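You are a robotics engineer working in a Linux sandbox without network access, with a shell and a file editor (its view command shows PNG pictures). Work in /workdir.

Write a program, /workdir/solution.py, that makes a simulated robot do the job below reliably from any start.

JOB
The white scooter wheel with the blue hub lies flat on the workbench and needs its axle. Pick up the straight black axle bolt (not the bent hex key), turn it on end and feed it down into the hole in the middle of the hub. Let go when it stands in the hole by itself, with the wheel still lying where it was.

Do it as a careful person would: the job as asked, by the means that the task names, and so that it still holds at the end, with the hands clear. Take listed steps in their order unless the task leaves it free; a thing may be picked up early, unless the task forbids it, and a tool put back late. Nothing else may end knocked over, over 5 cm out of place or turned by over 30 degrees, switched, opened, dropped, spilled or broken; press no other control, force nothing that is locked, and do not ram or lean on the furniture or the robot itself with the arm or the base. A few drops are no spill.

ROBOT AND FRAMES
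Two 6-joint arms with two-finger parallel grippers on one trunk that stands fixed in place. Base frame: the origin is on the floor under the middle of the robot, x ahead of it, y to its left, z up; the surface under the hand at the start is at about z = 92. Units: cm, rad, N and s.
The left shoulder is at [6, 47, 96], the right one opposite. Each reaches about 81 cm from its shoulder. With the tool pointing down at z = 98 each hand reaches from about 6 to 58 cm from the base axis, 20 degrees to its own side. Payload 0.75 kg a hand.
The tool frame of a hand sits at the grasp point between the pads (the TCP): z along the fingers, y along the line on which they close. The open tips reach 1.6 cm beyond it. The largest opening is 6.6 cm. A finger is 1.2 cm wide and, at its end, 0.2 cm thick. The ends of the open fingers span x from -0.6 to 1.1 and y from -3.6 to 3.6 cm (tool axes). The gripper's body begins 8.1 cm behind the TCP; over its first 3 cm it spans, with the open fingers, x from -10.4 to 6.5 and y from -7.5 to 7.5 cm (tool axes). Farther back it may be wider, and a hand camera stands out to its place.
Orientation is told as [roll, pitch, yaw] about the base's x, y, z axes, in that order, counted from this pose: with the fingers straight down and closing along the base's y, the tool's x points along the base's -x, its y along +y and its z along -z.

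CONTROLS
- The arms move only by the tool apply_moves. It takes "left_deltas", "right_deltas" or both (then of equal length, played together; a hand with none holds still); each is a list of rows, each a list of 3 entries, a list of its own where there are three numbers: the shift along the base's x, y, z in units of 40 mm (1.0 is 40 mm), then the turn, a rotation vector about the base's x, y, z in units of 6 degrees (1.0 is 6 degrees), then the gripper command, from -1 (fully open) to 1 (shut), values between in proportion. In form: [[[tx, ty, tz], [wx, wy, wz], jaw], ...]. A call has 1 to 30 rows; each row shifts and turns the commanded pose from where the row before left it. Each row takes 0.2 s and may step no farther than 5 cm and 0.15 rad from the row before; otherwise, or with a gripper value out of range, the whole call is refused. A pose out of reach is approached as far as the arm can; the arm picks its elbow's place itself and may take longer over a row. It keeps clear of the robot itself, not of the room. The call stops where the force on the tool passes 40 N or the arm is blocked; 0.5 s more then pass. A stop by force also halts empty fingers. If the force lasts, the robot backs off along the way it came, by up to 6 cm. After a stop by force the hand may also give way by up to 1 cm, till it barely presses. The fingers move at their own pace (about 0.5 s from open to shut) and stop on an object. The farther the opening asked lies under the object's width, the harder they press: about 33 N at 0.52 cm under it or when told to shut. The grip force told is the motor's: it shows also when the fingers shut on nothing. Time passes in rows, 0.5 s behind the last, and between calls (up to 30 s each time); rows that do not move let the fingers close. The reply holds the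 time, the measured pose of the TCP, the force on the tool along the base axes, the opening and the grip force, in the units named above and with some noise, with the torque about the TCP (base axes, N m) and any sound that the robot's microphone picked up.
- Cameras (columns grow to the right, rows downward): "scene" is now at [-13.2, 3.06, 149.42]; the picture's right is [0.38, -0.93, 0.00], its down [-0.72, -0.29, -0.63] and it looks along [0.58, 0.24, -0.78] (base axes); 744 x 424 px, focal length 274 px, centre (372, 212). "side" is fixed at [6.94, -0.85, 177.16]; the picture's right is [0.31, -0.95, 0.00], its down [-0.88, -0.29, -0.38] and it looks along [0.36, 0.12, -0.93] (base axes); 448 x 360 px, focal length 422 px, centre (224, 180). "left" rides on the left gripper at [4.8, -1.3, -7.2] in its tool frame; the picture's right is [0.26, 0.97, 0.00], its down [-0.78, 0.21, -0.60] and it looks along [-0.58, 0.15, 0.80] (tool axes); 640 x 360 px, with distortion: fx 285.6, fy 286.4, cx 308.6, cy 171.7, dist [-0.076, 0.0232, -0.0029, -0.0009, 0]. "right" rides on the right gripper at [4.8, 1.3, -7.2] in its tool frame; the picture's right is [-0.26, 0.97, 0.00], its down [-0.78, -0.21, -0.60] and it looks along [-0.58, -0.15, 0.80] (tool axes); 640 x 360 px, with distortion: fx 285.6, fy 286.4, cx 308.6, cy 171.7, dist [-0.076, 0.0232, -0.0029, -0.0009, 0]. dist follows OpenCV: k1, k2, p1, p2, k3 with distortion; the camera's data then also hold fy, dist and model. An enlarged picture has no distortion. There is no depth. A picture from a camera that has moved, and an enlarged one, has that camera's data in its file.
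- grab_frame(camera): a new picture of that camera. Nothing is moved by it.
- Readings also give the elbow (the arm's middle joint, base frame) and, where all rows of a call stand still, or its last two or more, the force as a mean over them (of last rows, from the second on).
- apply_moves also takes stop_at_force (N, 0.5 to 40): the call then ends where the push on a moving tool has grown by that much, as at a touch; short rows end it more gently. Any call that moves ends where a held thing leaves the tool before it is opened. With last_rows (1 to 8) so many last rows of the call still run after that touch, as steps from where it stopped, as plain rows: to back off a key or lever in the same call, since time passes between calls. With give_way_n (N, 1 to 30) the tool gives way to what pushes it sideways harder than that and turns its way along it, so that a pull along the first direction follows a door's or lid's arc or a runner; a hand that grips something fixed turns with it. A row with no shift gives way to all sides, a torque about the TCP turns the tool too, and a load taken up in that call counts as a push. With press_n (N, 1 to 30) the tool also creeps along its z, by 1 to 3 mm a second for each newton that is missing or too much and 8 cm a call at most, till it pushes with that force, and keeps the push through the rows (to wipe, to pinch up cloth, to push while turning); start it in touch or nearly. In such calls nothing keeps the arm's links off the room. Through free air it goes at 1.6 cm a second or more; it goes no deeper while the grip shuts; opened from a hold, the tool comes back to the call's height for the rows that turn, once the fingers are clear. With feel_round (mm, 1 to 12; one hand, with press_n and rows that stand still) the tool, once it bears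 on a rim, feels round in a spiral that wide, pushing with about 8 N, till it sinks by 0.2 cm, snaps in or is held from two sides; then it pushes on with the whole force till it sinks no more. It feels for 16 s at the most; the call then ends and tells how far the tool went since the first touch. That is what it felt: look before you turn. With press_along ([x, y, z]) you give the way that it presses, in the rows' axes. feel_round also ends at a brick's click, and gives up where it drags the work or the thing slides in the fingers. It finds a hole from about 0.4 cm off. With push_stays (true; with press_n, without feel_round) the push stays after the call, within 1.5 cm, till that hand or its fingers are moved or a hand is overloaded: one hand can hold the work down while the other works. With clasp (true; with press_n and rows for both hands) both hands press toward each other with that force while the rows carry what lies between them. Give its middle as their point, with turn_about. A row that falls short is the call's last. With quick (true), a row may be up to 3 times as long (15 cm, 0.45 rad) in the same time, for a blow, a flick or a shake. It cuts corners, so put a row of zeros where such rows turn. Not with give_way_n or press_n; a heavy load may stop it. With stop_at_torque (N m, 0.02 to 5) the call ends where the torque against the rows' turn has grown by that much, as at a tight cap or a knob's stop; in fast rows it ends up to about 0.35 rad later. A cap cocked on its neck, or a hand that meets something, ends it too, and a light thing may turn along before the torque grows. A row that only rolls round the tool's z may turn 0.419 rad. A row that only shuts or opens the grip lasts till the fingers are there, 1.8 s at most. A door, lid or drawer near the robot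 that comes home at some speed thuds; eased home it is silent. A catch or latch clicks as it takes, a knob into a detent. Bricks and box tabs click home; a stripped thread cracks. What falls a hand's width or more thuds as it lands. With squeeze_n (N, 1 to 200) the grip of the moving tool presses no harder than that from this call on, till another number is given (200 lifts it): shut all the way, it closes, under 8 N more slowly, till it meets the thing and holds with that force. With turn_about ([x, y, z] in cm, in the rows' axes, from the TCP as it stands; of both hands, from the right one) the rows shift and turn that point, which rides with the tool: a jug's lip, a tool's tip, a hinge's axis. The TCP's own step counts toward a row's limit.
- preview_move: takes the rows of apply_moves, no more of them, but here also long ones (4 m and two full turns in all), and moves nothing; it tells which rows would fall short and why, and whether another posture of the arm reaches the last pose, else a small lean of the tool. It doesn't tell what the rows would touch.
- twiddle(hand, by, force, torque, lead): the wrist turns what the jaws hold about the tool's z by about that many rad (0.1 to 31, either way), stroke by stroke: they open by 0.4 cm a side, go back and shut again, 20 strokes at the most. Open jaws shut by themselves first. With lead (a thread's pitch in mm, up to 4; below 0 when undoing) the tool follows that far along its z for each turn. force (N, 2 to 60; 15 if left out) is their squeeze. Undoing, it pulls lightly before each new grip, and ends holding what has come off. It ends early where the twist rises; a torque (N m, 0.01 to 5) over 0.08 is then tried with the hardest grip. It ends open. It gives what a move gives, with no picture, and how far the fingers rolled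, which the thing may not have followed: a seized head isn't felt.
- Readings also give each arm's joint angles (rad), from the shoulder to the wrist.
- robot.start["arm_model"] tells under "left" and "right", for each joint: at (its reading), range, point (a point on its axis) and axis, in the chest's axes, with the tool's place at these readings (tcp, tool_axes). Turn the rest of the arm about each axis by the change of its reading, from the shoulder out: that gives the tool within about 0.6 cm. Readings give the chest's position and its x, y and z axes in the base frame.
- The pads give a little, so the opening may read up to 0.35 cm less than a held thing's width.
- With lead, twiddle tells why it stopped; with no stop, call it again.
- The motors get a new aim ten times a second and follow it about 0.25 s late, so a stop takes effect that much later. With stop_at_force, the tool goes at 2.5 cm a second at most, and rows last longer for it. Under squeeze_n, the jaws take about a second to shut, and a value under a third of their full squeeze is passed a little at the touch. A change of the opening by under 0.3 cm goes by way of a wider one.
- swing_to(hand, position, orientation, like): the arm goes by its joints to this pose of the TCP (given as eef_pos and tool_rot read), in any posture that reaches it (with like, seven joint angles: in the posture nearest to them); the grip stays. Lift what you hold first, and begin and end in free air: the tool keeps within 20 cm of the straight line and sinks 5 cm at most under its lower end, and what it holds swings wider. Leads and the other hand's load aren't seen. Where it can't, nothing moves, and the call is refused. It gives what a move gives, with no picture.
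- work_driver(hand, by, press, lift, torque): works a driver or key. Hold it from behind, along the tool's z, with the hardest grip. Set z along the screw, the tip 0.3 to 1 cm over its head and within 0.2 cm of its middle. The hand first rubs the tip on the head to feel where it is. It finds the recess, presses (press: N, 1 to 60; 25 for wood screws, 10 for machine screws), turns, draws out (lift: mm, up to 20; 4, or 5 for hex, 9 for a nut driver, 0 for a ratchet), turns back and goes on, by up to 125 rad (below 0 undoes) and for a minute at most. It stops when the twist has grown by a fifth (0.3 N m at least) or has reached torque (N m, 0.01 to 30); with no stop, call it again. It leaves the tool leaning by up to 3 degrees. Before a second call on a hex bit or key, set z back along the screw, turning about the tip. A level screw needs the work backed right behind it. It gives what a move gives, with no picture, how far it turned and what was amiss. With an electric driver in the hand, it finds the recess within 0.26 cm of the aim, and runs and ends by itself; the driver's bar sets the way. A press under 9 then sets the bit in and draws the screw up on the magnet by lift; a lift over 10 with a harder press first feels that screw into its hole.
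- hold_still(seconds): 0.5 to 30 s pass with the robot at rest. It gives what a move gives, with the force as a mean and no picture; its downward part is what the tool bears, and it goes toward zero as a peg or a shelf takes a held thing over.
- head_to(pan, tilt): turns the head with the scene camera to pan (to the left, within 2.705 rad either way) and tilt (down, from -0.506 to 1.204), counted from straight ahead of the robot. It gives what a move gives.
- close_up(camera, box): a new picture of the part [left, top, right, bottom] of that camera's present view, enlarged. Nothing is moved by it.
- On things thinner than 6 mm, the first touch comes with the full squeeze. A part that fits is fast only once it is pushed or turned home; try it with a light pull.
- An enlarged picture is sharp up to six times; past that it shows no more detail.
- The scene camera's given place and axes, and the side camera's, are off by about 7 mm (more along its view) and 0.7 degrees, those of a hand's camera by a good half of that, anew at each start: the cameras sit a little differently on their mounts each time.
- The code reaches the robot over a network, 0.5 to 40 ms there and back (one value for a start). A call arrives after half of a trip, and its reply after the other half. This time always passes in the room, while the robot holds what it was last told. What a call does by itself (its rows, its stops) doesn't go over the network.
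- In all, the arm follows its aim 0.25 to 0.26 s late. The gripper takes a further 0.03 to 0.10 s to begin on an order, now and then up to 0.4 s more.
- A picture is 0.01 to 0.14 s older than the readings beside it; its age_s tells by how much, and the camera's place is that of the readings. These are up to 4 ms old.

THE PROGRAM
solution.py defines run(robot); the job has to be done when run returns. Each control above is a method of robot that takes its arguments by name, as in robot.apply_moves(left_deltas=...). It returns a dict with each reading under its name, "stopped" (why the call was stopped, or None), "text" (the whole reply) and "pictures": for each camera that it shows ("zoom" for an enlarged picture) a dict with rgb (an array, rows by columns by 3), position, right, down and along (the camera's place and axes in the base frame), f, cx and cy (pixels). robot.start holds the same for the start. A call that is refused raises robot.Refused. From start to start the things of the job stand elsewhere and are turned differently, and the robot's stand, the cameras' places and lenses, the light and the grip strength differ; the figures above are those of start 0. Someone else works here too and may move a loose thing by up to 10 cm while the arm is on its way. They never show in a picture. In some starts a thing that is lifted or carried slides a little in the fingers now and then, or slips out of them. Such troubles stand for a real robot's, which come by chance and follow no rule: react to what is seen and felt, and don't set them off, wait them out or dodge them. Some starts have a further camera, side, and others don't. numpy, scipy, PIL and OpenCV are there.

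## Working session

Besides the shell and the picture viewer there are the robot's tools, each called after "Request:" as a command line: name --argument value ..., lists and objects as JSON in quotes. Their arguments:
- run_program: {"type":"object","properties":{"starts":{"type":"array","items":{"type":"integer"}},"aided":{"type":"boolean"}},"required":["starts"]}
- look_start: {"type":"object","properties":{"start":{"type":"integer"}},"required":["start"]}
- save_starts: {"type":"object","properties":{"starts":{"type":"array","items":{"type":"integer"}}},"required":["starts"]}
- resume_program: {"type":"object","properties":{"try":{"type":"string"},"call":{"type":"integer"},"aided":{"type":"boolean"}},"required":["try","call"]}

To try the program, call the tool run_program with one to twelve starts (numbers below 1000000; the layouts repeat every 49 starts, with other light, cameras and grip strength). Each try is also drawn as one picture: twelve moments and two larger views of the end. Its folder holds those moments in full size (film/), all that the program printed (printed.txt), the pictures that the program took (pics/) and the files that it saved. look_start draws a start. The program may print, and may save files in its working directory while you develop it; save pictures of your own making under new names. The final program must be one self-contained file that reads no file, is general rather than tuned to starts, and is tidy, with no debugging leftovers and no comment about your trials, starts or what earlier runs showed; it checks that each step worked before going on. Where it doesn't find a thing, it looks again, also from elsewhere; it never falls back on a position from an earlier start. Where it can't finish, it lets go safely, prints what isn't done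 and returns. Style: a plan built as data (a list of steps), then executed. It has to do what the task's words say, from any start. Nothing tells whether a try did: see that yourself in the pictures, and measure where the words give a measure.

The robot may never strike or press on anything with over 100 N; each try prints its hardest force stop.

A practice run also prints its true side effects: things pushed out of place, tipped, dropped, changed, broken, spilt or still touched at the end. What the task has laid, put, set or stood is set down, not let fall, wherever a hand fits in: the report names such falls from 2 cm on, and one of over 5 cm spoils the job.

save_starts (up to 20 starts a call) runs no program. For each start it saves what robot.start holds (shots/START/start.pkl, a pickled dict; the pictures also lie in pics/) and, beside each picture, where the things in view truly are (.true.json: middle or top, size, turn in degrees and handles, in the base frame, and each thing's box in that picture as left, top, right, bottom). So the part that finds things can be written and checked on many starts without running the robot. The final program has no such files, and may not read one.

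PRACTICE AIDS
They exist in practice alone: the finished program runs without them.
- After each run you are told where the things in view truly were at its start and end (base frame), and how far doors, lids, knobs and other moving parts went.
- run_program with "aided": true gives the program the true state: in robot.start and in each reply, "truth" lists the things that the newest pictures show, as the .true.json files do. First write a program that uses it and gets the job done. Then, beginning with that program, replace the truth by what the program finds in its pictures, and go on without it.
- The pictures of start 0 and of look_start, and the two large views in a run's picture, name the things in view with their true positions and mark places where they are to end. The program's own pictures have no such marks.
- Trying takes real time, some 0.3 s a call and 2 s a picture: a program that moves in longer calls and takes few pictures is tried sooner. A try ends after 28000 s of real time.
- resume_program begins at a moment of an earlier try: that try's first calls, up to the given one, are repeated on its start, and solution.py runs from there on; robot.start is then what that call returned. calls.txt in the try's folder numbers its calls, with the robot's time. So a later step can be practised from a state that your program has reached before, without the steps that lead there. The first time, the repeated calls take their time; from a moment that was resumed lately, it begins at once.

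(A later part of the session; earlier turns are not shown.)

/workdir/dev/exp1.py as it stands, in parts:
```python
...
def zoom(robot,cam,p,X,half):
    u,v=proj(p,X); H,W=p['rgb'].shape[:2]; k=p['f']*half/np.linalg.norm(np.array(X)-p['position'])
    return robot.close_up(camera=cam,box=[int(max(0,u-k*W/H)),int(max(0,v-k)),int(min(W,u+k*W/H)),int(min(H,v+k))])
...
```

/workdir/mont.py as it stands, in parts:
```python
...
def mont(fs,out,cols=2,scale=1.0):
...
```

View /workdir/pics/m.png

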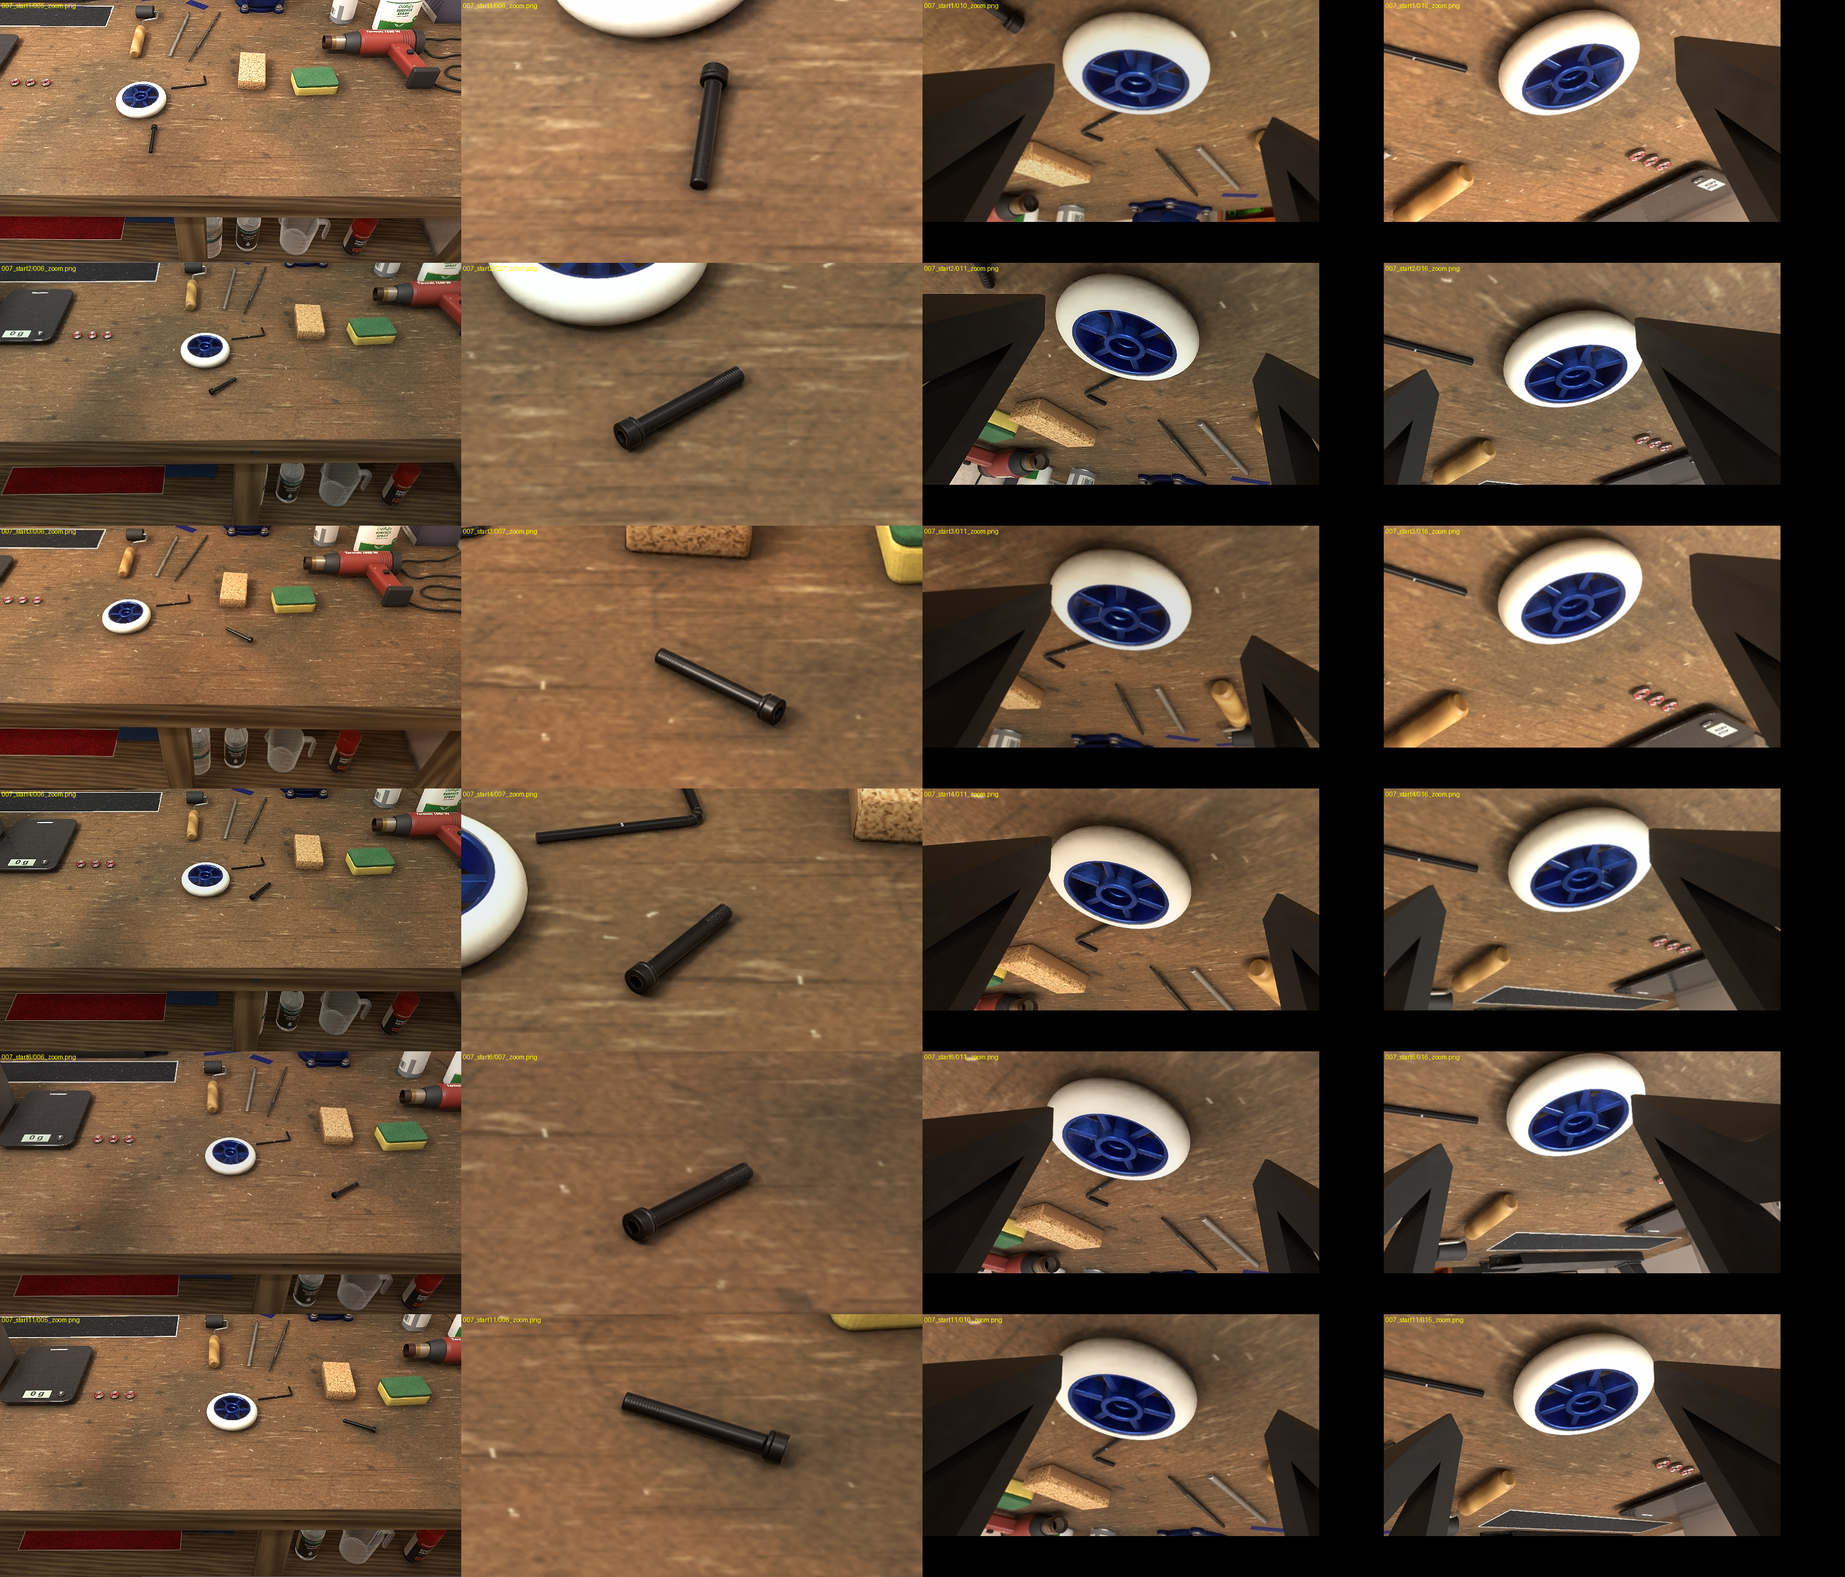

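```bash
cd /workdir; cat > dev/p1_head.py <<'E'
"""Stand the black axle bolt in the hub of the scooter wheel.

The bolt is gripped at a slant, so that the wrist can turn it on end with the
hand still clear of the bench. If no arm can grip it like that where it lies,
it is first laid down again at a better place. The head camera and the camera
of the free hand then guide it into the hole, measured against the wheel's rim.

Lengths are in cm, angles in rad, all in the robot's base frame.
"""
from collections import namedtuple
from itertools import product

import cv2
import numpy as np
from scipy import ndimage
from scipy.optimize import least_squares
from scipy.spatial.transform import Rotation

rad = np.radians
UP = np.array([0.0, 0.0, 1.0])

# The things of the job.
BENCH = 92.0
WHEEL_R, WHEEL_H = 5.5, 2.4
RIM_R, RIM_H = 3.97, 2.3         # the circle where blue hub and white tyre meet
BOLT_L, SHAFT_L, SHAFT_R, HEAD_R = 6.8, 6.0, 0.4, 0.65
LYING_H = 0.55                   # height of the lying bolt's axis


class Setback(Exception):
    """A step did not have the effect that it should."""


def unit(v):
    return v / np.linalg.norm(v, axis=-1, keepdims=True)


def heading(azimuth, pitch=0.0):
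    """The direction with this azimuth that points `pitch` below the level."""
    c = np.cos(pitch)
    return np.stack(np.broadcast_arrays(c * np.cos(azimuth), c * np.sin(azimuth), -np.sin(pitch)), -1)


def azimuth_of(v):
    return np.arctan2(v[1], v[0])


def wrap(angle):
    return (angle + np.pi) % (2 * np.pi) - np.pi


def turn(rotvec):
    return Rotation.from_rotvec(rotvec).as_matrix()


def turn_between(a, b):
    """The rotation vector that takes orientation a to orientation b."""
    return Rotation.from_matrix(b @ a.T).as_rotvec()


E
cat > dev/p2_vision.py <<'E'
# --------------------------------------------------------------------- seeing

class View:
    """A picture together with its camera."""

    def __init__(self, picture):
        self.rgb = np.asarray(picture["rgb"], np.float32)
        self.position = np.array(picture["position"], float)
        self.axes = np.array([picture[k] for k in ("right", "down", "along")], float)
        self.focal = np.array([picture["f"], picture.get("fy", picture["f"])], float)
        self.centre = np.array([picture["cx"], picture["cy"]], float) - 0.5
        self.size = np.array(self.rgb.shape[1::-1])
        self.shade = np.log(cv2.GaussianBlur(self.rgb, (0, 0), 0.8).max(2) + 12)

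    def project(self, points):
        local = (points - self.position) @ self.axes.T
        return local[..., :2] / local[..., 2:] * self.focal + self.centre

    def rays(self, pixels):
        flat = (pixels - self.centre) / self.focal
        return flat @ self.axes[:2] + self.axes[2]

    def on_level(self, pixels, z):
        rays = self.rays(pixels)
        return self.position + rays * (z - self.position[2]) / rays[..., 2:]

    def scale_at(self, point):
        """Pixels to the cm."""
        return self.focal[0] / ((point - self.position) @ self.axes[2])


def sample(image, pixels):
    return ndimage.map_coordinates(image, [pixels[..., 1], pixels[..., 0]], order=1, mode="nearest")


def blobs(mask, min_area):
    """The pixel coordinates of each connected part of a mask."""
    count, labels, stats, _ = cv2.connectedComponentsWithStats(mask.astype(np.uint8))
    for i in range(1, count):
        if stats[i, cv2.CC_STAT_AREA] >= min_area:
            yield np.argwhere(labels == i)[:, ::-1].astype(float)


def circle(centre, radius, height, count=90):
    angles = np.linspace(0, 2 * np.pi, count, endpoint=False)
    return centre + radius * heading(angles) + height * UP


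def rim_edge(view, wheel, reach):
    """Pixels near the expected rim where the picture steps from hub to tyre."""
    ring = view.project(circle(wheel, RIM_R, RIM_H))
    outward = unit(view.project(circle(wheel, RIM_R + 0.1, RIM_H)) - ring)
    scale = view.scale_at(wheel)
    offsets = np.linspace(-reach, reach, 81) * scale
    lines = sample(view.rgb[..., 0], ring[:, None] + offsets[:, None] * outward[:, None])
    width = max(1.0, 1.0 / (offsets[1] - offsets[0]))
    slope = ndimage.gaussian_filter1d(lines, width, axis=1, order=1)
    found = ring + offsets[slope.argmax(1), None] * outward
    margin = max(2.0, 0.1 * scale) * outward
    inside, outside = (sample(view.rgb[..., 0], found + side * margin) for side in (-1, 1))
    blue = sample(view.rgb[..., 2], found - margin)
    return found[(outside > 2 * inside + 20) & (blue > 1.2 * inside)]


def find_wheel(view):
    """Where the middle of the wheel rests on the bench, or None."""
    red, green, blue = np.moveaxis(cv2.GaussianBlur(view.rgb, (0, 0), 0.8), 2, 0)
    hub = cv2.morphologyEx(((blue > 1.4 * red + 8) & (blue > 1.15 * green)).astype(np.uint8),
                           cv2.MORPH_CLOSE, np.ones((3, 3), np.uint8))
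    best, most = None, 45
    for pixels in blobs(hub, 40):
        if view.rays(pixels)[:, 2].max() > -0.1:
            continue
        flat = view.on_level(pixels, BENCH + RIM_H)[:, :2]
        middle, radius = cv2.minEnclosingCircle(flat.astype(np.float32))
        if not 0.7 < radius / RIM_R < 1.4:
            continue
        wheel = np.array([*middle, BENCH])
        edge = rim_edge(view, wheel, 1.2)
        if len(edge) > most:
            flat = view.on_level(edge, BENCH + RIM_H)[:, :2]
            fit = least_squares(lambda c: np.linalg.norm(flat - c[:2], axis=1) - c[2],
                                [*middle, radius], loss="cauchy", f_scale=0.1)
            best, most = np.array([*fit.x[:2], BENCH]), len(edge)
    return best


def register(view, wheel, tilt_doubt):
    """Correct a view's camera pose so that its rim lies level at `wheel`.

    Returns where the wheel lay by the uncorrected view, or None if it isn't seen.
    """
    seen = find_wheel(view)
    if seen is None:
        return None
    rim = wheel + RIM_H * UP
    arm, axes = view.position - seen - RIM_H * UP, view.axes

    def place(change):
        tilt = turn([change[3], change[4], 0.0])
        view.position, view.axes = rim + tilt @ arm + change[:3], axes @ tilt.T

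    def misfit(change, edge):
        place(change)
        off = np.linalg.norm(view.on_level(edge, rim[2]) - rim, axis=1) - RIM_R
        return np.append(off / 0.03, change[3:] / tilt_doubt)

    change = np.zeros(5)
    for reach in (0.9, 0.3):
        place(change)
        edge = rim_edge(view, wheel, reach)
        if len(edge) < 40:
            return None
        change = least_squares(misfit, change, args=(edge,), loss="soft_l1", x_scale=[1, 1, 1, .03, .03]).x
    return seen if np.median(np.abs(misfit(change, edge))) < 2 else None


Bolt = namedtuple("Bolt", "tip axis")     # the axis points from the tip to the head

STATIONS = np.concatenate([np.linspace(0.25, SHAFT_L - 0.4, 22), np.linspace(SHAFT_L + 0.2, BOLT_L - 0.15, 4)])
RADII = np.where(STATIONS < SHAFT_L, SHAFT_R, HEAD_R)


def along(bolt, distance):
    return bolt.tip + distance * bolt.axis


def outline_contrast(view, tips, axes, margin):
    """For many poses of the bolt: how much darker the picture is just inside its
    outline than just outside, from 0 to 1, along the sides and at the two ends."""
    tips, axes = tips[:, None], axes[:, None]
    sight = unit(tips + BOLT_L / 2 * axes - view.position)
    across = unit(np.cross(axes, sight))
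    depth = np.cross(across, axes)
    onward = np.cross(sight, across)
    depth = depth * np.sign(np.sum(depth * onward, -1, keepdims=True))

    def contrast(points, outward):
        inside, outside = (sample(view.shade, view.project(points + s * margin * outward)) for s in (-1, 1))
        return np.tanh(1.3 * (outside - inside))

    spine = tips + STATIONS[:, None] * axes
    left, right = (contrast(spine + s * RADII[:, None] * across, s * across) for s in (-1, 1))
    arc = np.array([-0.6, 0.0, 0.6])[:, None]
    cap = np.sin(arc) * across + np.cos(arc) * depth
    tip_end = contrast(tips - 0.85 * SHAFT_R * cap, -onward)
    head_end = contrast(tips + BOLT_L * axes + 0.9 * HEAD_R * cap, onward)
    sides = 0.25 * (left + right) + 0.5 * np.minimum(left, right)
    return sides, tip_end.mean(1), head_end.mean(1)


def outline_score(view, tips, axes, margin):
    sides, tip_end, head_end = outline_contrast(view, tips, axes, margin)
    return (sides.sum(1) + 2 * tip_end + 2 * head_end) / (len(STATIONS) + 4)


def search(score, start, spread, margins):
    """Maximise score(candidates, margin) by drawing ever closer round the best ones."""
    random = np.random.default_rng(0)
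    best = np.array(start, float) + np.zeros((1, 1))
    cloud = best + random.normal(size=(3000, best.shape[1])) * spread
    for margin in margins:
        cloud = np.vstack([best, cloud])
        scores = score(cloud, margin)
        best = cloud[np.argsort(-scores)[:30]]
        steps = random.normal(size=(500, len(best))) @ (best - best.mean(0)) / np.sqrt(len(best))
        parents = best[(len(best) * random.random(500) ** 2).astype(int)]
        cloud = parents + 0.5 * steps + 0.01 * random.normal(size=steps.shape) * spread
    return best[0], scores.max()


def dark_bars(view):
    """Middle and azimuth of each dark streak on the bench of about the bolt's size."""
    scale = view.scale_at(view.on_level(view.size / 2, BENCH))
    size = int(2.2 * scale) | 1
    ground = cv2.morphologyEx(view.shade, cv2.MORPH_CLOSE, cv2.getStructuringElement(cv2.MORPH_ELLIPSE, (size, size)))
    bars = []
    for pixels in blobs(ground - view.shade > 0.6, 1.5 * scale ** 2):
        flat = view.on_level(pixels, BENCH + LYING_H)
        axes = np.linalg.svd(flat - flat.mean(0), full_matrices=False)[2]
        extent = flat @ axes.T
        length, width = np.ptp(extent, axis=0)[:2]
        if 4.5 < length < 10.5 and width < 3.0:
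            middle = (extent.min(0) + extent.max(0)) / 2 @ axes
            bars.append((middle, azimuth_of(axes[0])))
    return bars


def fit_lying_bolt(view, middle, azimuth, height_doubt):
    """The lying bolt that best explains a dark streak, with its score."""
    sight = view.position - middle

    def poses(x):
        centres = middle + x[:, :2] @ np.eye(3)[:2] + x[:, 3:] * sight / sight[2]
        axes = heading(x[:, 2], -0.035)
        return centres - BOLT_L / 2 * axes, axes

    def score(x, margin):
        return outline_score(view, *poses(x), margin) - 0.004 * (x[:, 3] / height_doubt) ** 2

    finest = max(0.07, 1.0 / view.scale_at(middle))
    margins = np.maximum(np.geomspace(0.25, 0.07, 9), finest)
    x, value = max((search(score, [0, 0, azimuth + flip, 0], [0.3, 0.3, 0.06, height_doubt], margins)
                    for flip in (0, np.pi)), key=lambda result: result[1])
    tips, axes = poses(x[None])
    return Bolt(tips[0], axes[0]), value


E
cat > dev/tv.py <<'E'
import json,glob,time,sys
from PIL import Image
exec(open('/workdir/dev/p1_head.py').read()+open('/workdir/dev/p2_vision.py').read())
np.set_printoptions(suppress=True,precision=2,linewidth=200)
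def load(f):
    d=json.load(open(f.replace('.png','.json'))); d['rgb']=np.array(Image.open(f).convert('RGB')); return View(d)
def draw_bolt(view,bolt,img=None,col=(0,255,0)):
    img=view.rgb.astype(np.uint8).copy() if img is None else img
    ac=unit(np.cross(bolt.axis,bolt.tip-view.position))
    for s in (-1,1):
        for p in view.project(bolt.tip+STATIONS[:,None]*bolt.axis+s*RADII[:,None]*ac): cv2.circle(img,tuple(np.round(p).astype(int)),1,col,-1)
    for p in view.project(np.array([bolt.tip,along(bolt,BOLT_L)])): cv2.circle(img,tuple(np.round(p).astype(int)),2,(255,0,0),-1)
    return img
E
cat > dev/t1.py <<'E'
exec(open('/workdir/dev/tv.py').read())
for d in sorted(glob.glob('/workdir/runs/007_*')):
    L=json.load(open(d+'/log.json')); T={t['name']:t for t in L['truth']}
    W=np.array(T['white scooter wheel']['centre']); W[2]=92; B=T['black axle bolt']
    z=sorted(glob.glob(d+'/pics/*zoom.png'))
    v=load(z[0]); t=time.time()
    print(d[-8:],'wheel ov',find_wheel(v)-W)
    for m,a in dark_bars(v):
        b,s=fit_lying_bolt(v,m,a,0.5); print('   bar',m,round(s,2),np.degrees(azimuth_of(-b.axis)).round())
    v=load(z[1])
    for m,a in dark_bars(v):
        b,s=fit_lying_bolt(v,m,a,0.5); print('   zoom bar',along(b,3.4)-B['centre'],round(s,2),np.degrees(azimuth_of(-b.axis)).round(1),B['yaw'])
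    for f,doubt in zip(z[2:],(0.012,0.1,0.1)):
        v=load(f); p0,a0=v.position.copy(),v.axes.copy(); s=register(v,W,doubt)
        if s is None: print('   FAIL',f); continue
        e=rim_edge(v,W,0.3); off=np.linalg.norm(v.on_level(e,92+RIM_H)-W-RIM_H*UP,axis=1)-RIM_R
        print('   reg seen',s-W,'dpos',v.position-p0,'range ratio',round(np.linalg.norm(v.position-W)/np.linalg.norm(p0-W),3),'rot',np.degrees(turn_between(a0.T,v.axes.T)),len(e),off.std().round(3))
    print('  t',time.time()-t)
E
python3 dev/t1.py
```

```text
7_start1 wheel ov [ 0.45 -0.44  0.  ]
   bar [71.09 19.07 92.55] 0.23 174.0
   bar [ 74.39 -59.78  92.55] 0.39 -78.0
   bar [ 67.07 -39.63  92.55] 0.33 -87.0
   bar [ 54.57 -52.38  92.55] 0.38 66.0
   bar [47.38 12.35 92.55] 0.24 -42.0
   bar [39.65 12.79 92.55] 0.62 -180.0
   zoom bar [ 6.71  1.96 -0.17] 0.2 -69.6 -180.0
   zoom bar [ 0.23 -0.44  0.18] 0.35 -179.6 -180.0
   reg seen [ 0.45 -0.43  0.  ] dpos [-1.06  0.55  0.1 ] range ratio 1.008 rot [-0.21 -0.26  0.  ] 89 0.016
   reg seen [-0.45  1.03  0.  ] dpos [-1.25 -1.41 -0.5 ] range ratio 0.99 rot [ 2.92 -5.68  0.  ] 87 0.113
   reg seen [-0.67 -1.43  0.  ] dpos [ 1.6  -1.47  0.24] range ratio 1.019 rot [3.84 4.65 0.  ] 84 0.013
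  t 3.2234747409820557
_start11 wheel ov [ 1.47 -0.37  0.  ]
   bar [50.82 -2.19 92.55] 0.19 -115.0
   bar [47.35 -6.33 92.55] 0.29 -53.0
   bar [ 47.49 -30.54  92.55] 0.62 61.0
   bar [22.02  3.06 92.55] 0.29 -87.0
   zoom bar [ 1.11 -0.64 -0.01] 0.16 -121.6 61.0
   reg seen [ 1.47 -0.36  0.  ] dpos [ 0.8  -0.19  0.05] range ratio 0.993 rot [ 0.51  1.05 -0.  ] 89 0.013
   reg seen [ 0.2  -1.17  0.  ] dpos [ 0.59 -0.23 -0.37] range ratio 0.975 rot [ 1.12  0.42 -0.  ] 89 0.009
   reg seen [-0.51  0.8   0.  ] dpos [ 0.67 -0.68  0.09] range ratio 1.007 rot [-0.16  0.45  0.  ] 90 0.01
  t 2.15173602104187
7_start2 wheel ov [-0.31  0.66  0.  ]
   bar [90.82  6.42 92.55] 0.34 106.0
   bar [ 72.05 -54.26  92.55] 0.31 -88.0
   bar [54.16  3.91 92.55] 0.18 -112.0
   bar [50.55 -0.14 92.55] 0.33 -66.0
   bar [43.89 -1.27 92.55] 0.54 -52.0
   zoom bar [ 9.19  5.26 -0.09] 0.08 -81.4 -52.0
   zoom bar [-0.92  0.57  0.31] 0.31 -52.2 -52.0
   reg seen [-0.29  0.67  0.  ] dpos [ 0.59 -0.64 -0.96] range ratio 0.988 rot [ 0.01 -0.36  0.  ] 88 0.012
   reg seen [-0.72  0.24  0.  ] dpos [1.02 0.23 0.13] range ratio 0.99 rot [-1.28  1.7   0.  ] 86 0.009
   reg seen [2.55 2.98 0.  ] dpos [-0.44 -0.04 -0.45] range ratio 0.999 rot [-2.56  1.59  0.  ] 90 0.011
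  t 2.817490339279175
7_start3 wheel ov [-1.46 -1.75  0.  ]
   bar [88.41 23.27 92.55] 0.34 103.0
   bar [73.4  22.47 92.55] 0.25 172.0
   bar [71.38 54.33 92.55] 0.33 178.0
   bar [ 69.64 -34.93  92.55] 0.29 -90.0
   bar [59.21 10.24 92.55] 0.37 97.0
   bar [ 60.48 -53.61  92.55] 0.37 -86.0
   bar [50.09 17.05 92.55] 0.31 -56.0
   bar [47.98 -4.84 92.55] 0.48 52.0
   zoom bar [6.64 0.14 0.45] 0.12 85.7 52.0
   zoom bar [-1.43 -0.97 -0.16] 0.68 52.4 52.0
   reg seen [-1.44 -1.75  0.  ] dpos [-1.24  1.03  0.71] range ratio 1.012 rot [ 0.12 -0.75 -0.  ] 83 0.008
   reg seen [ 0.1  -0.88  0.  ] dpos [-0.4   0.26  0.11] range ratio 1.017 rot [ 2.39 -1.29  0.  ] 90 0.017
   reg seen [-0.54 -1.    0.  ] dpos [ 0.82 -1.09  0.2 ] range ratio 1.015 rot [2.25 2.07 0.  ] 89 0.009
  t 4.038553714752197
7_start4 wheel ov [-1.51  0.51  0.  ]
   bar [ 93.74 -27.26  92.55] 0.46 86.0
   bar [88.39  5.8  92.55] 0.33 93.0
   bar [ 72.24 -46.1   92.55] 0.25 -89.0
   bar [ 70.23 -53.29  92.55] 0.28 -87.0
   bar [59.38 42.81 92.55] 0.24 93.0
   bar [50.21 -9.67 92.55] 0.54 -42.0
   bar [49.62 -0.51 92.55] 0.29 -55.0
   zoom bar [ 7.07  3.5  -0.45] 0.29 -77.9 -41.0
   zoom bar [-0.95  8.66 -0.21] 0.15 134.1 -41.0
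   zoom bar [-2.08  0.77  0.35] 0.24 -40.6 -41.0
   reg seen [-1.52  0.5   0.  ] dpos [-0.43 -0.79  0.08] range ratio 1.005 rot [ 0.24 -0.78  0.  ] 88 0.008
   reg seen [ 1.37 -3.05  0.  ] dpos [ 1.02  0.43 -0.52] range ratio 0.98 rot [1.03 3.54 0.  ] 74 0.008
   reg seen [-0.21  0.78  0.  ] dpos [ 0.77 -0.17 -0.18] range ratio 0.986 rot [-0.29  0.73 -0.  ] 90 0.01
  t 3.666882038116455
7_start6 wheel ov [-0.76  0.06  0.  ]
   bar [95.02 18.39 92.55] 0.21 -100.0
   bar [ 90.55 -32.84  92.55] 0.43 90.0
   bar [85.08  0.52 92.55] 0.31 91.0
   bar [45.29 -5.76 92.55] 0.26 114.0
   bar [ 39.87 -25.68  92.55] 0.51 -59.0
   zoom bar [-0.68  0.19 -0.06] 0.47 -58.6 -59.0
   reg seen [-0.78  0.06  0.  ] dpos [ 0.11 -0.11 -0.01] range ratio 0.999 rot [ 0.06 -0.32 -0.  ] 90 0.01
   reg seen [ 0.16 -1.87  0.  ] dpos [ 0.98  0.39 -0.37] range ratio 0.986 rot [0.69 1.66 0.  ] 86 0.009
   reg seen [-1.66 -1.37  0.  ] dpos [ 0.43 -0.98  0.64] range ratio 1.032 rot [ 2.48 -0.27  0.  ] 90 0.011
  t 2.6253292560577393
7_start7 wheel ov [-0.29 -0.65  0.  ]
   bar [91.15 14.53 92.55] 0.32 105.0
   bar [ 71.82 -59.22  92.55] 0.3 -135.0
   bar [ 71.2  -45.07  92.55] 0.29 -89.0
   bar [59.36 48.54 92.55] 0.36 -76.0
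   bar [50.68  8.38 92.55] 0.3 -55.0
   bar [39.84  2.   92.55] 0.47 -19.0
   zoom bar [-0.54 -0.47  0.07] 0.27 -19.4 -19.0
   reg seen [-0.25 -0.65  0.  ] dpos [0.09 0.88 0.38] range ratio 1.001 rot [-0.27  0.09  0.  ] 90 0.014
   reg seen [-1.46  1.71  0.  ] dpos [0.39 0.45 0.17] range ratio 1.005 rot [-4.23  0.25  0.  ] 85 0.101
   reg seen [-1.01 -0.77  0.  ] dpos [ 0.74  0.05 -0.47] range ratio 0.982 rot [ 1.4  -0.38  0.  ] 90 0.012
  t 2.8536806106567383
7_start9 wheel ov [-2.16  0.01  0.  ]
   bar [ 93.65 -17.41  92.55] 0.45 86.0
   bar [87.88 15.55 92.55] 0.34 93.0
   bar [ 77.65 -62.98  92.55] 0.41 84.0
   bar [ 70.3  -44.05  92.55] 0.28 91.0
   bar [49.16  9.26 92.55] 0.31 -62.0
   bar [ 50.02 -11.42  92.55] 0.62 -73.0
   zoom bar [ 4.54 -0.66 -0.01] 0.15 82.9 -72.0
   zoom bar [-2.07  0.15 -0.04] 0.38 -72.7 -72.0
   reg seen [-2.19  0.    0.  ] dpos [ 0.84 -0.44 -0.44] range ratio 0.991 rot [ 0.33 -0.77  0.  ] 90 0.009
   reg seen [-0.45  1.06  0.  ] dpos [ 0.2  -0.14  0.14] range ratio 0.996 rot [-2.01  0.85  0.  ] 83 0.011
   reg seen [-0.39  1.06  0.  ] dpos [ 1.05  0.38 -0.5 ] range ratio 0.971 rot [-0.86 -0.02  0.  ] 90 0.009
  t 3.4093236923217773
```

```bash
cd /workdir; cat > dev/t2.py <<'E'
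exec(open('/workdir/dev/tv.py').read())
sys.path.insert(0,'/workdir'); from mont import mont
ims=[]
for d in sorted(glob.glob('/workdir/runs/007_*')):
    z=sorted(glob.glob(d+'/pics/*zoom.png'))
    v=load(z[1])
    m,a=min(dark_bars(v),key=lambda b:np.linalg.norm(v.project(b[0])-v.size/2))
    b,s=fit_lying_bolt(v,m,a,0.5)
    c=v.project(along(b,3.4)).astype(int)
    im=draw_bolt(v,b)[max(0,c[1]-120):c[1]+120,c[0]-150:c[0]+150]
    ims.append(cv2.resize(im,None,fx=1.5,fy=1.5))
    print(round(s,2),[x.round(1) for x in outline_contrast(v,b.tip[None],b.axis[None],0.07)], v.scale_at(b.tip), along(b,3.4)-m)
mont(ims,'/workdir/pics/m.png',4)
E
python3 dev/t2.py
```

```text
0.35 [array([[ 0.7,  0.5,  0.4,  0.3,  0.3,  0.4,  0.4,  0.2,  0.2,  0.2,  0.2,  0.1,  0.2,  0.1,  0.1,  0.2,  0.2,  0.2,  0.1,  0.1, -0. , -0.3,  0.9,  0.7,  0.7,  0.6]], dtype=float32), array([0.7], dtype=float32), array([0.8], dtype=float32)] 36.724051118140025 [-0.41  0.08  0.23]
0.16 [array([[ 0.3,  0.3,  0.4,  0.4,  0.4,  0.5,  0.4,  0.4,  0.3,  0.2, -0. , -0.2, -0.2, -0.3, -0.2, -0.2, -0.2, -0.2, -0.2, -0.2,  0.1,  0.3,  0.1,  0.2,  0.2,  0.1]], dtype=float32), array([0.6], dtype=float32), array([0.6], dtype=float32)] 37.756587194277294 [-0.34  0.29  0.04]
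0.31 [array([[-0. , -0.1, -0. , -0. , -0. ,  0.2,  0.2,  0.2,  0.3,  0.3,  0.3,  0.2,  0.3,  0.2,  0.3,  0.3,  0.3,  0.3,  0.4,  0.4,  0.4,  0.3,  0.4,  0.4,  0.4,  0.4]], dtype=float32), array([0.7], dtype=float32), array([0.8], dtype=float32)] 35.17818623426458 [-0.35  0.01  0.36]
0.68 [array([[0.8, 0.8, 0.8, 0.7, 0.8, 0.8, 0.8, 0.7, 0.7, 0.8, 0.7, 0.7, 0.7, 0.7, 0.7, 0.7, 0.7, 0.7, 0.7, 0.7, 0.8, 0.8, 0.7, 0.6, 0.7, 0.9]], dtype=float32), array([0.5], dtype=float32), array([0.2], dtype=float32)] 34.99506723807038 [ 0.29  0.09 -0.11]
0.24 [array([[ 0.3,  0.3,  0.3,  0.3,  0.4,  0.4,  0.5,  0.5,  0.3,  0.4,  0.3,  0.2,  0.2,  0.1,  0.1,  0.1,  0.1,  0.1,  0. ,  0.1, -0.2,  0.4, -0.1,  0.2,  0.1,  0.1]], dtype=float32), array([0.7], dtype=float32), array([0.2], dtype=float32)] 35.78067341729577 [-0.46  0.09  0.4 ]
0.47 [array([[0.2, 0.3, 0.4, 0.3, 0.3, 0.5, 0.5, 0.5, 0.5, 0.5, 0.5, 0.4, 0.5, 0.5, 0.5, 0.5, 0.5, 0.5, 0.5, 0.5, 0.5, 0.3, 0.3, 0.3, 0.4, 0.6]], dtype=float32), array([0.4], dtype=float32), array([0.9], dtype=float32)] 36.986915568072824 [ 0.07 -0.12 -0.01]
0.27 [array([[0.3, 0.3, 0.2, 0.3, 0.2, 0.3, 0.2, 0.2, 0.2, 0.2, 0.2, 0.1, 0.1, 0.2, 0.1, 0.1, 0.2, 0.1, 0.2, 0.1, 0.1, 0. , 0.4, 0.2, 0.3, 0.5]], dtype=float32), array([0.8], dtype=float32), array([0.8], dtype=float32)] 34.470264394504525 [-0.01  0.06  0.12]
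0.38 [array([[0. , 0. , 0.1, 0.1, 0.2, 0.2, 0.3, 0.3, 0.3, 0.3, 0.4, 0.3, 0.4, 0.4, 0.4, 0.4, 0.4, 0.5, 0.5, 0.5, 0.4, 0.4, 0.6, 0.5, 0.5, 0.7]], dtype=float32), array([0.2], dtype=float32), array([0.8], dtype=float32)] 35.74311527309834 [-0.03 -0.08  0.01]
```

View /workdir/pics/m.png

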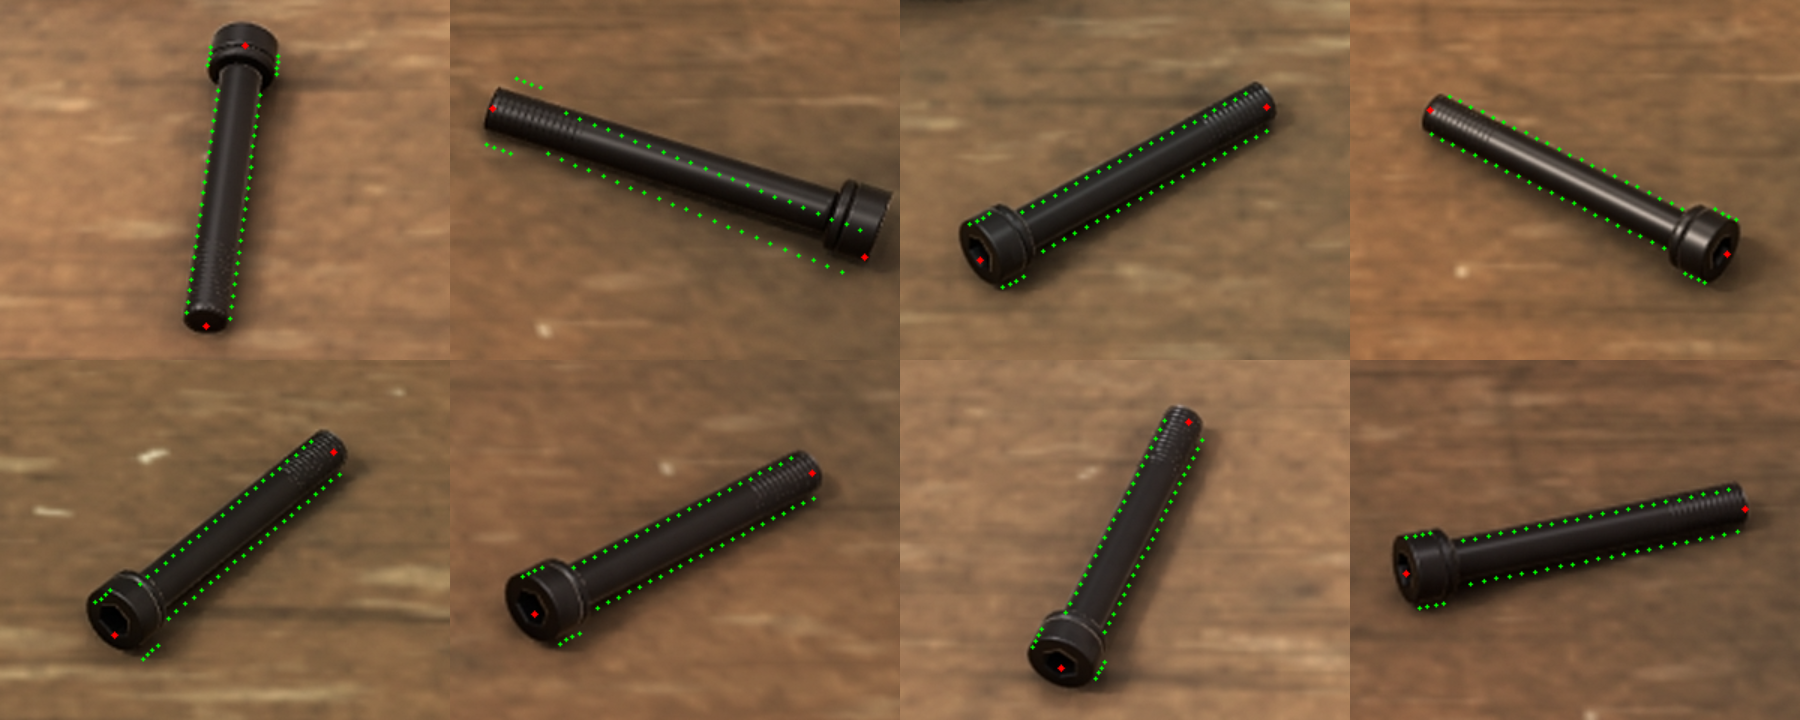

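```bash
cd /workdir; python3 - <<'E'
s=open('dev/p2_vision.py').read()
s=s.replace("""        self.shade = np.log(cv2.GaussianBlur(self.rgb, (0, 0), 0.8).max(2) + 12)
""","""        # Low on black things and their sheen, high on bright or coloured ones, also in shadow.
        smooth = cv2.GaussianBlur(self.rgb, (0, 0), 0.8)
        self.shade = np.log(smooth.max(2) - 0.75 * smooth.min(2) + 6)
""")
open('dev/p2_vision.py','w').write(s)
s=open('dev/t2.py').read()
s=s.replace("im=draw_bolt(v,b)","im=draw_bolt(v,b,np.repeat(np.clip((v.shade-2)*90,0,255).astype(np.uint8)[...,None],3,2))").replace("[x.round(1) for x in outline_contrast(v,b.tip[None],b.axis[None],0.07)]","[x.mean().round(2) for x in outline_contrast(v,b.tip[None],b.axis[None],0.07)]")
open('dev/t2.py','w').write(s)
E
python3 dev/t2.py; python3 dev/t1.py | grep -v reg
```

```text
0.5 [np.float32(0.45), np.float32(0.85), np.float32(0.83)] 36.519804766982745 [-0.14  0.18 -0.08]
0.47 [np.float32(0.45), np.float32(0.38), np.float32(0.83)] 37.49657856966759 [0.06 0.1  0.  ]
0.43 [np.float32(0.42), np.float32(0.28), np.float32(0.84)] 35.289654213002024 [-0.51 -0.09  0.6 ]
0.65 [np.float32(0.69), np.float32(0.51), np.float32(0.2)] 35.031581791421054 [ 0.2   0.08 -0.05]
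0.3 [np.float32(0.28), np.float32(0.23), np.float32(0.67)] 35.742319415034885 [-0.34 -0.01  0.4 ]
0.44 [np.float32(0.41), np.float32(0.73), np.float32(0.49)] 37.121716816118244 [-0.14  0.06  0.15]
0.33 [np.float32(0.27), np.float32(0.86), np.float32(0.63)] 34.60305159942608 [-0.2   0.16  0.36]
0.51 [np.float32(0.5), np.float32(0.83), np.float32(0.39)] 35.75571330568493 [-0.11  0.02  0.05]
7_start1 wheel ov [ 0.45 -0.44  0.  ]
   bar [ 74.43 -59.7   92.55] 0.46 -78.0
   bar [ 67.04 -39.52  92.55] 0.37 -87.0
   bar [ 54.6  -52.4   92.55] 0.45 65.0
   bar [46.8  12.58 92.55] 0.2 -42.0
   bar [39.65 12.79 92.55] 0.66 -180.0
   bar [21.36 11.22 92.55] 0.16 88.0
   zoom bar [ 6.67  1.39 -0.09] 0.17 -65.1 -180.0
   zoom bar [ 0.52 -0.35 -0.13] 0.5 -179.4 -180.0
  t 3.0585098266601562
_start11 wheel ov [ 1.47 -0.37  0.  ]
   bar [55.09 39.89 92.55] 0.38 85.0
   bar [46.9  -5.9  92.55] 0.26 -66.0
   bar [ 47.69 -30.66  92.55] 0.67 61.0
   bar [21.94  1.4  92.55] 0.32 -89.0
   zoom bar [ 1.47 -0.81 -0.05] 0.47 -113.8 61.0
  t 2.8828046321868896
7_start2 wheel ov [-0.31  0.66  0.  ]
   bar [ 72.04 -54.18  92.55] 0.33 -87.0
   bar [50.19  0.28 92.55] 0.26 -65.0
   bar [43.93 -1.3  92.55] 0.6 -52.0
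   bar [23.25  4.36 92.55] 0.17 -88.0
   zoom bar [-1.09  0.47  0.55] 0.43 -51.2 -52.0
  t 3.754159688949585
7_start3 wheel ov [-1.46 -1.75  0.  ]
   bar [73.53 22.31 92.55] 0.24 173.0
   bar [ 69.54 -34.82  92.55] 0.31 -89.0
   bar [59.22 10.22 92.55] 0.4 97.0
   bar [49.71 17.31 92.55] 0.26 -55.0
   bar [48.15 -4.84 92.55] 0.52 52.0
   zoom bar [ 8.4   0.44 -1.14] 0.16 -94.0 52.0
   zoom bar [-1.5  -0.96 -0.1 ] 0.65 52.3 52.0
  t 4.195485353469849
7_start4 wheel ov [-1.51  0.51  0.  ]
   bar [ 69.96 -53.13  92.55] 0.29 -89.0
   bar [58.26 45.53 92.55] 0.16 -83.0
   bar [56.89 44.24 92.55] 0.38 -87.0
   bar [50.21 -9.67 92.55] 0.57 -42.0
   bar [49.44 -0.28 92.55] 0.24 -54.0
   bar [23.38  4.21 92.55] 0.19 88.0
   zoom bar [ 6.99  3.52 -0.38] 0.33 -77.5 -41.0
   zoom bar [-1.43  8.71 -0.18] 0.12 -44.2 -41.0
   zoom bar [-1.95  0.66  0.35] 0.3 -40.7 -41.0
  t 4.6547770500183105
7_start6 wheel ov [-0.76  0.06  0.  ]
   bar [95.04 18.4  92.55] 0.21 -95.0
   bar [ 55.2  -12.95  92.55] 0.41 98.0
   bar [54.26 40.36 92.55] 0.3 90.0
   bar [52.5  39.4  92.55] 0.43 85.0
   bar [ 39.92 -25.77  92.55] 0.57 -59.0
   bar [20.63  1.87 92.55] 0.56 88.0
   zoom bar [-0.89  0.36  0.1 ] 0.44 -59.3 -59.0
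  t 4.13780951499939
7_start7 wheel ov [-0.29 -0.65  0.  ]
   bar [ 71.02 -44.95  92.55] 0.32 -90.0
   bar [39.93  1.97 92.55] 0.54 -20.0
   bar [23.88  8.46 92.55] 0.19 -90.0
   zoom bar [-0.73 -0.43  0.31] 0.33 -19.6 -19.0
  t 2.472154378890991
7_start9 wheel ov [-2.16  0.01  0.  ]
   bar [48.9   9.34 92.55] 0.28 -66.0
   bar [ 50.06 -11.46  92.55] 0.65 -72.0
   zoom bar [ 4.82 -0.71 -0.22] 0.14 84.7 -72.0
   zoom bar [-2.15  0.26  0.  ] 0.51 -71.4 -72.0
  t 2.8236000537872314
```

View /workdir/pics/m.png

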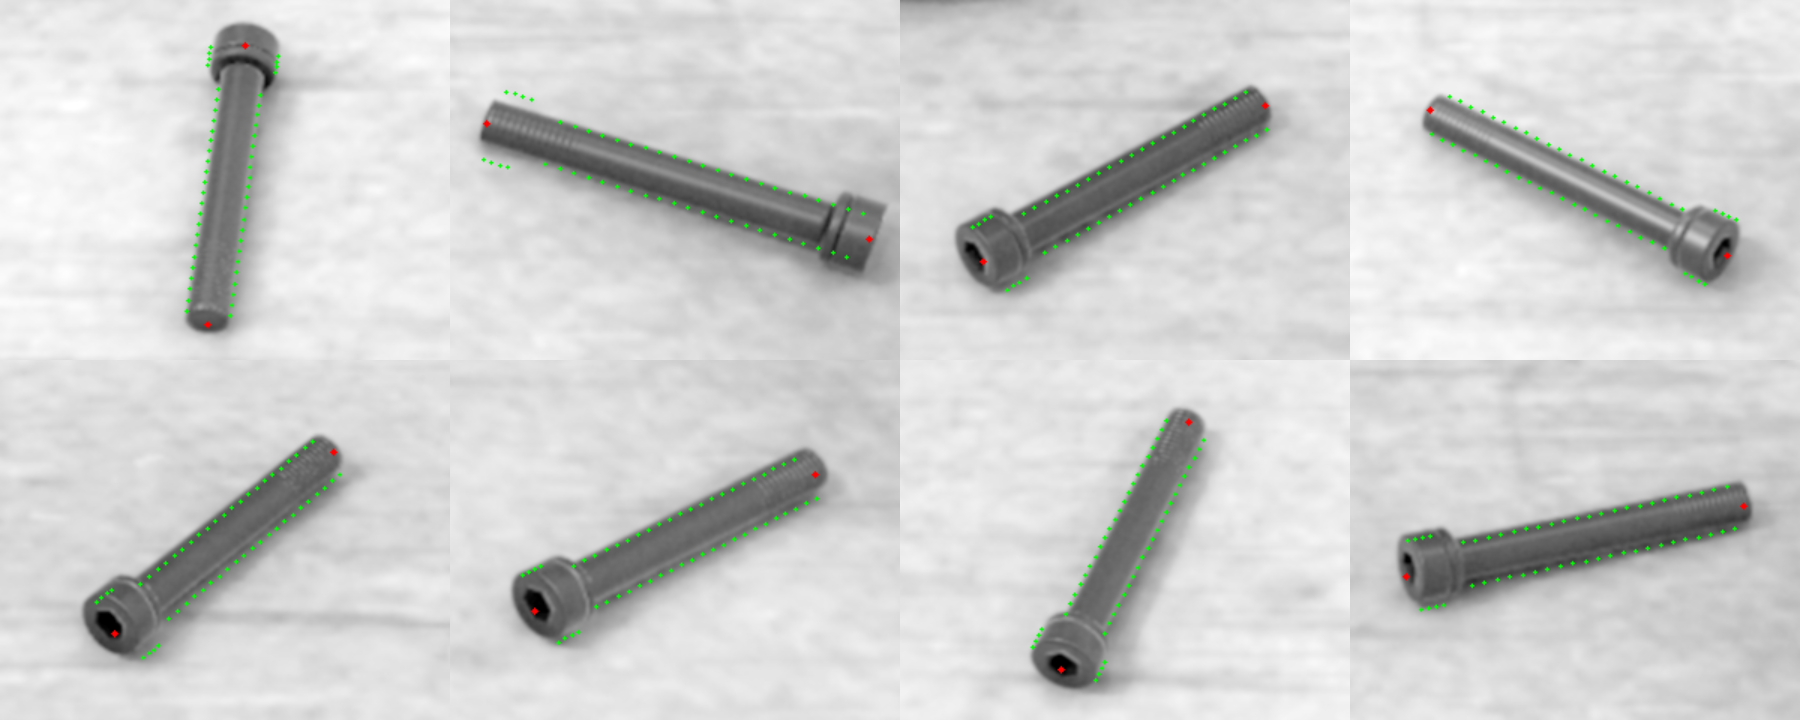

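```bash
cd /workdir; python3 - <<'E'
s=open('dev/p2_vision.py').read()
a=s.index('def search(');b=s.index('def dark_bars')
s=s[:a]+'''def search(score, start, spread, margins, draws=1500):
    """Maximise score(candidates, margin) by drawing again and again round the best ones."""
    random = np.random.default_rng(0)
    best = np.array([start], float)
    cloud = best + random.normal(size=(draws, len(start))) * spread
    for margin in margins:
        cloud = np.vstack([best, cloud])
        scores = score(cloud, margin)
        best = cloud[np.argsort(-scores)[:20]]
        parents, others, thirds = best[(len(best) * random.random((3, 300)) ** 2).astype(int)]
        sizes = 10 ** random.uniform(-2.0, -0.2, (300, 1))
        cloud = parents + 0.6 * (others - thirds) + sizes * random.normal(size=parents.shape) * spread
    return best[0], scores.max()


'''+s[b:]
s=s.replace("margins = np.maximum(np.geomspace(0.25, 0.07, 9), finest)","margins = np.maximum(np.geomspace(0.2, 0.03, 16), finest)")
open('dev/p2_vision.py','w').write(s)
E
python3 dev/t2.py; python3 dev/t1.py | grep -E "zoom|  t"
```

```text
0.52 [np.float32(0.47), np.float32(0.9), np.float32(0.84)] 36.4018427224051 [ 0.03  0.24 -0.25]
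0.64 [np.float32(0.64), np.float32(0.85), np.float32(0.67)] 37.003162941110745 [-0.73  0.5   0.77]
0.51 [np.float32(0.48), np.float32(0.82), np.float32(0.72)] 35.40453316605691 [-0.71  0.01  0.75]
0.69 [np.float32(0.71), np.float32(0.8), np.float32(0.59)] 34.41546923186651 [ 1.31  0.01 -1.1 ]
0.43 [np.float32(0.39), np.float32(0.59), np.float32(0.76)] 35.38519041087803 [ 0.32 -0.06 -0.2 ]
0.5 [np.float32(0.47), np.float32(0.59), np.float32(0.82)] 37.24965690163538 [-0.32  0.09  0.39]
0.43 [np.float32(0.37), np.float32(0.83), np.float32(0.88)] 34.027385247227926 [ 0.73  0.24 -0.61]
0.58 [np.float32(0.56), np.float32(0.58), np.float32(0.78)] 35.78265494142209 [-0.13 -0.04  0.1 ]
   zoom bar [ 6.64  1.39 -0.09] 0.17 -65.7 -180.0
   zoom bar [ 0.69 -0.29 -0.3 ] 0.52 -179.8 -180.0
  t 3.8022100925445557
   zoom bar [ 0.69 -0.41  0.72] 0.64 59.9 61.0
  t 2.5985188484191895
   zoom bar [-1.29  0.57  0.7 ] 0.51 -51.8 -52.0
  t 3.2570481300354004
   zoom bar [ 7.28  0.53 -0.24] 0.18 82.0 52.0
   zoom bar [-0.39 -1.03 -1.15] 0.69 52.4 52.0
  t 4.332892417907715
   zoom bar [ 7.53  3.52 -0.85] 0.36 98.2 -41.0
   zoom bar [-1.77  9.37  0.02] 0.14 -48.7 -41.0
   zoom bar [-1.29  0.61 -0.25] 0.43 -41.4 -41.0
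  t 5.416226625442505
   zoom bar [-1.07  0.4   0.34] 0.5 -58.6 -59.0
  t 4.435452699661255
   zoom bar [ 0.19 -0.34 -0.66] 0.43 -19.3 -19.0
  t 2.794187068939209
   zoom bar [ 4.68 -0.18 -0.16] 0.19 83.4 -72.0
   zoom bar [-2.17  0.19  0.05] 0.58 -71.8 -72.0
  t 3.074134588241577
```

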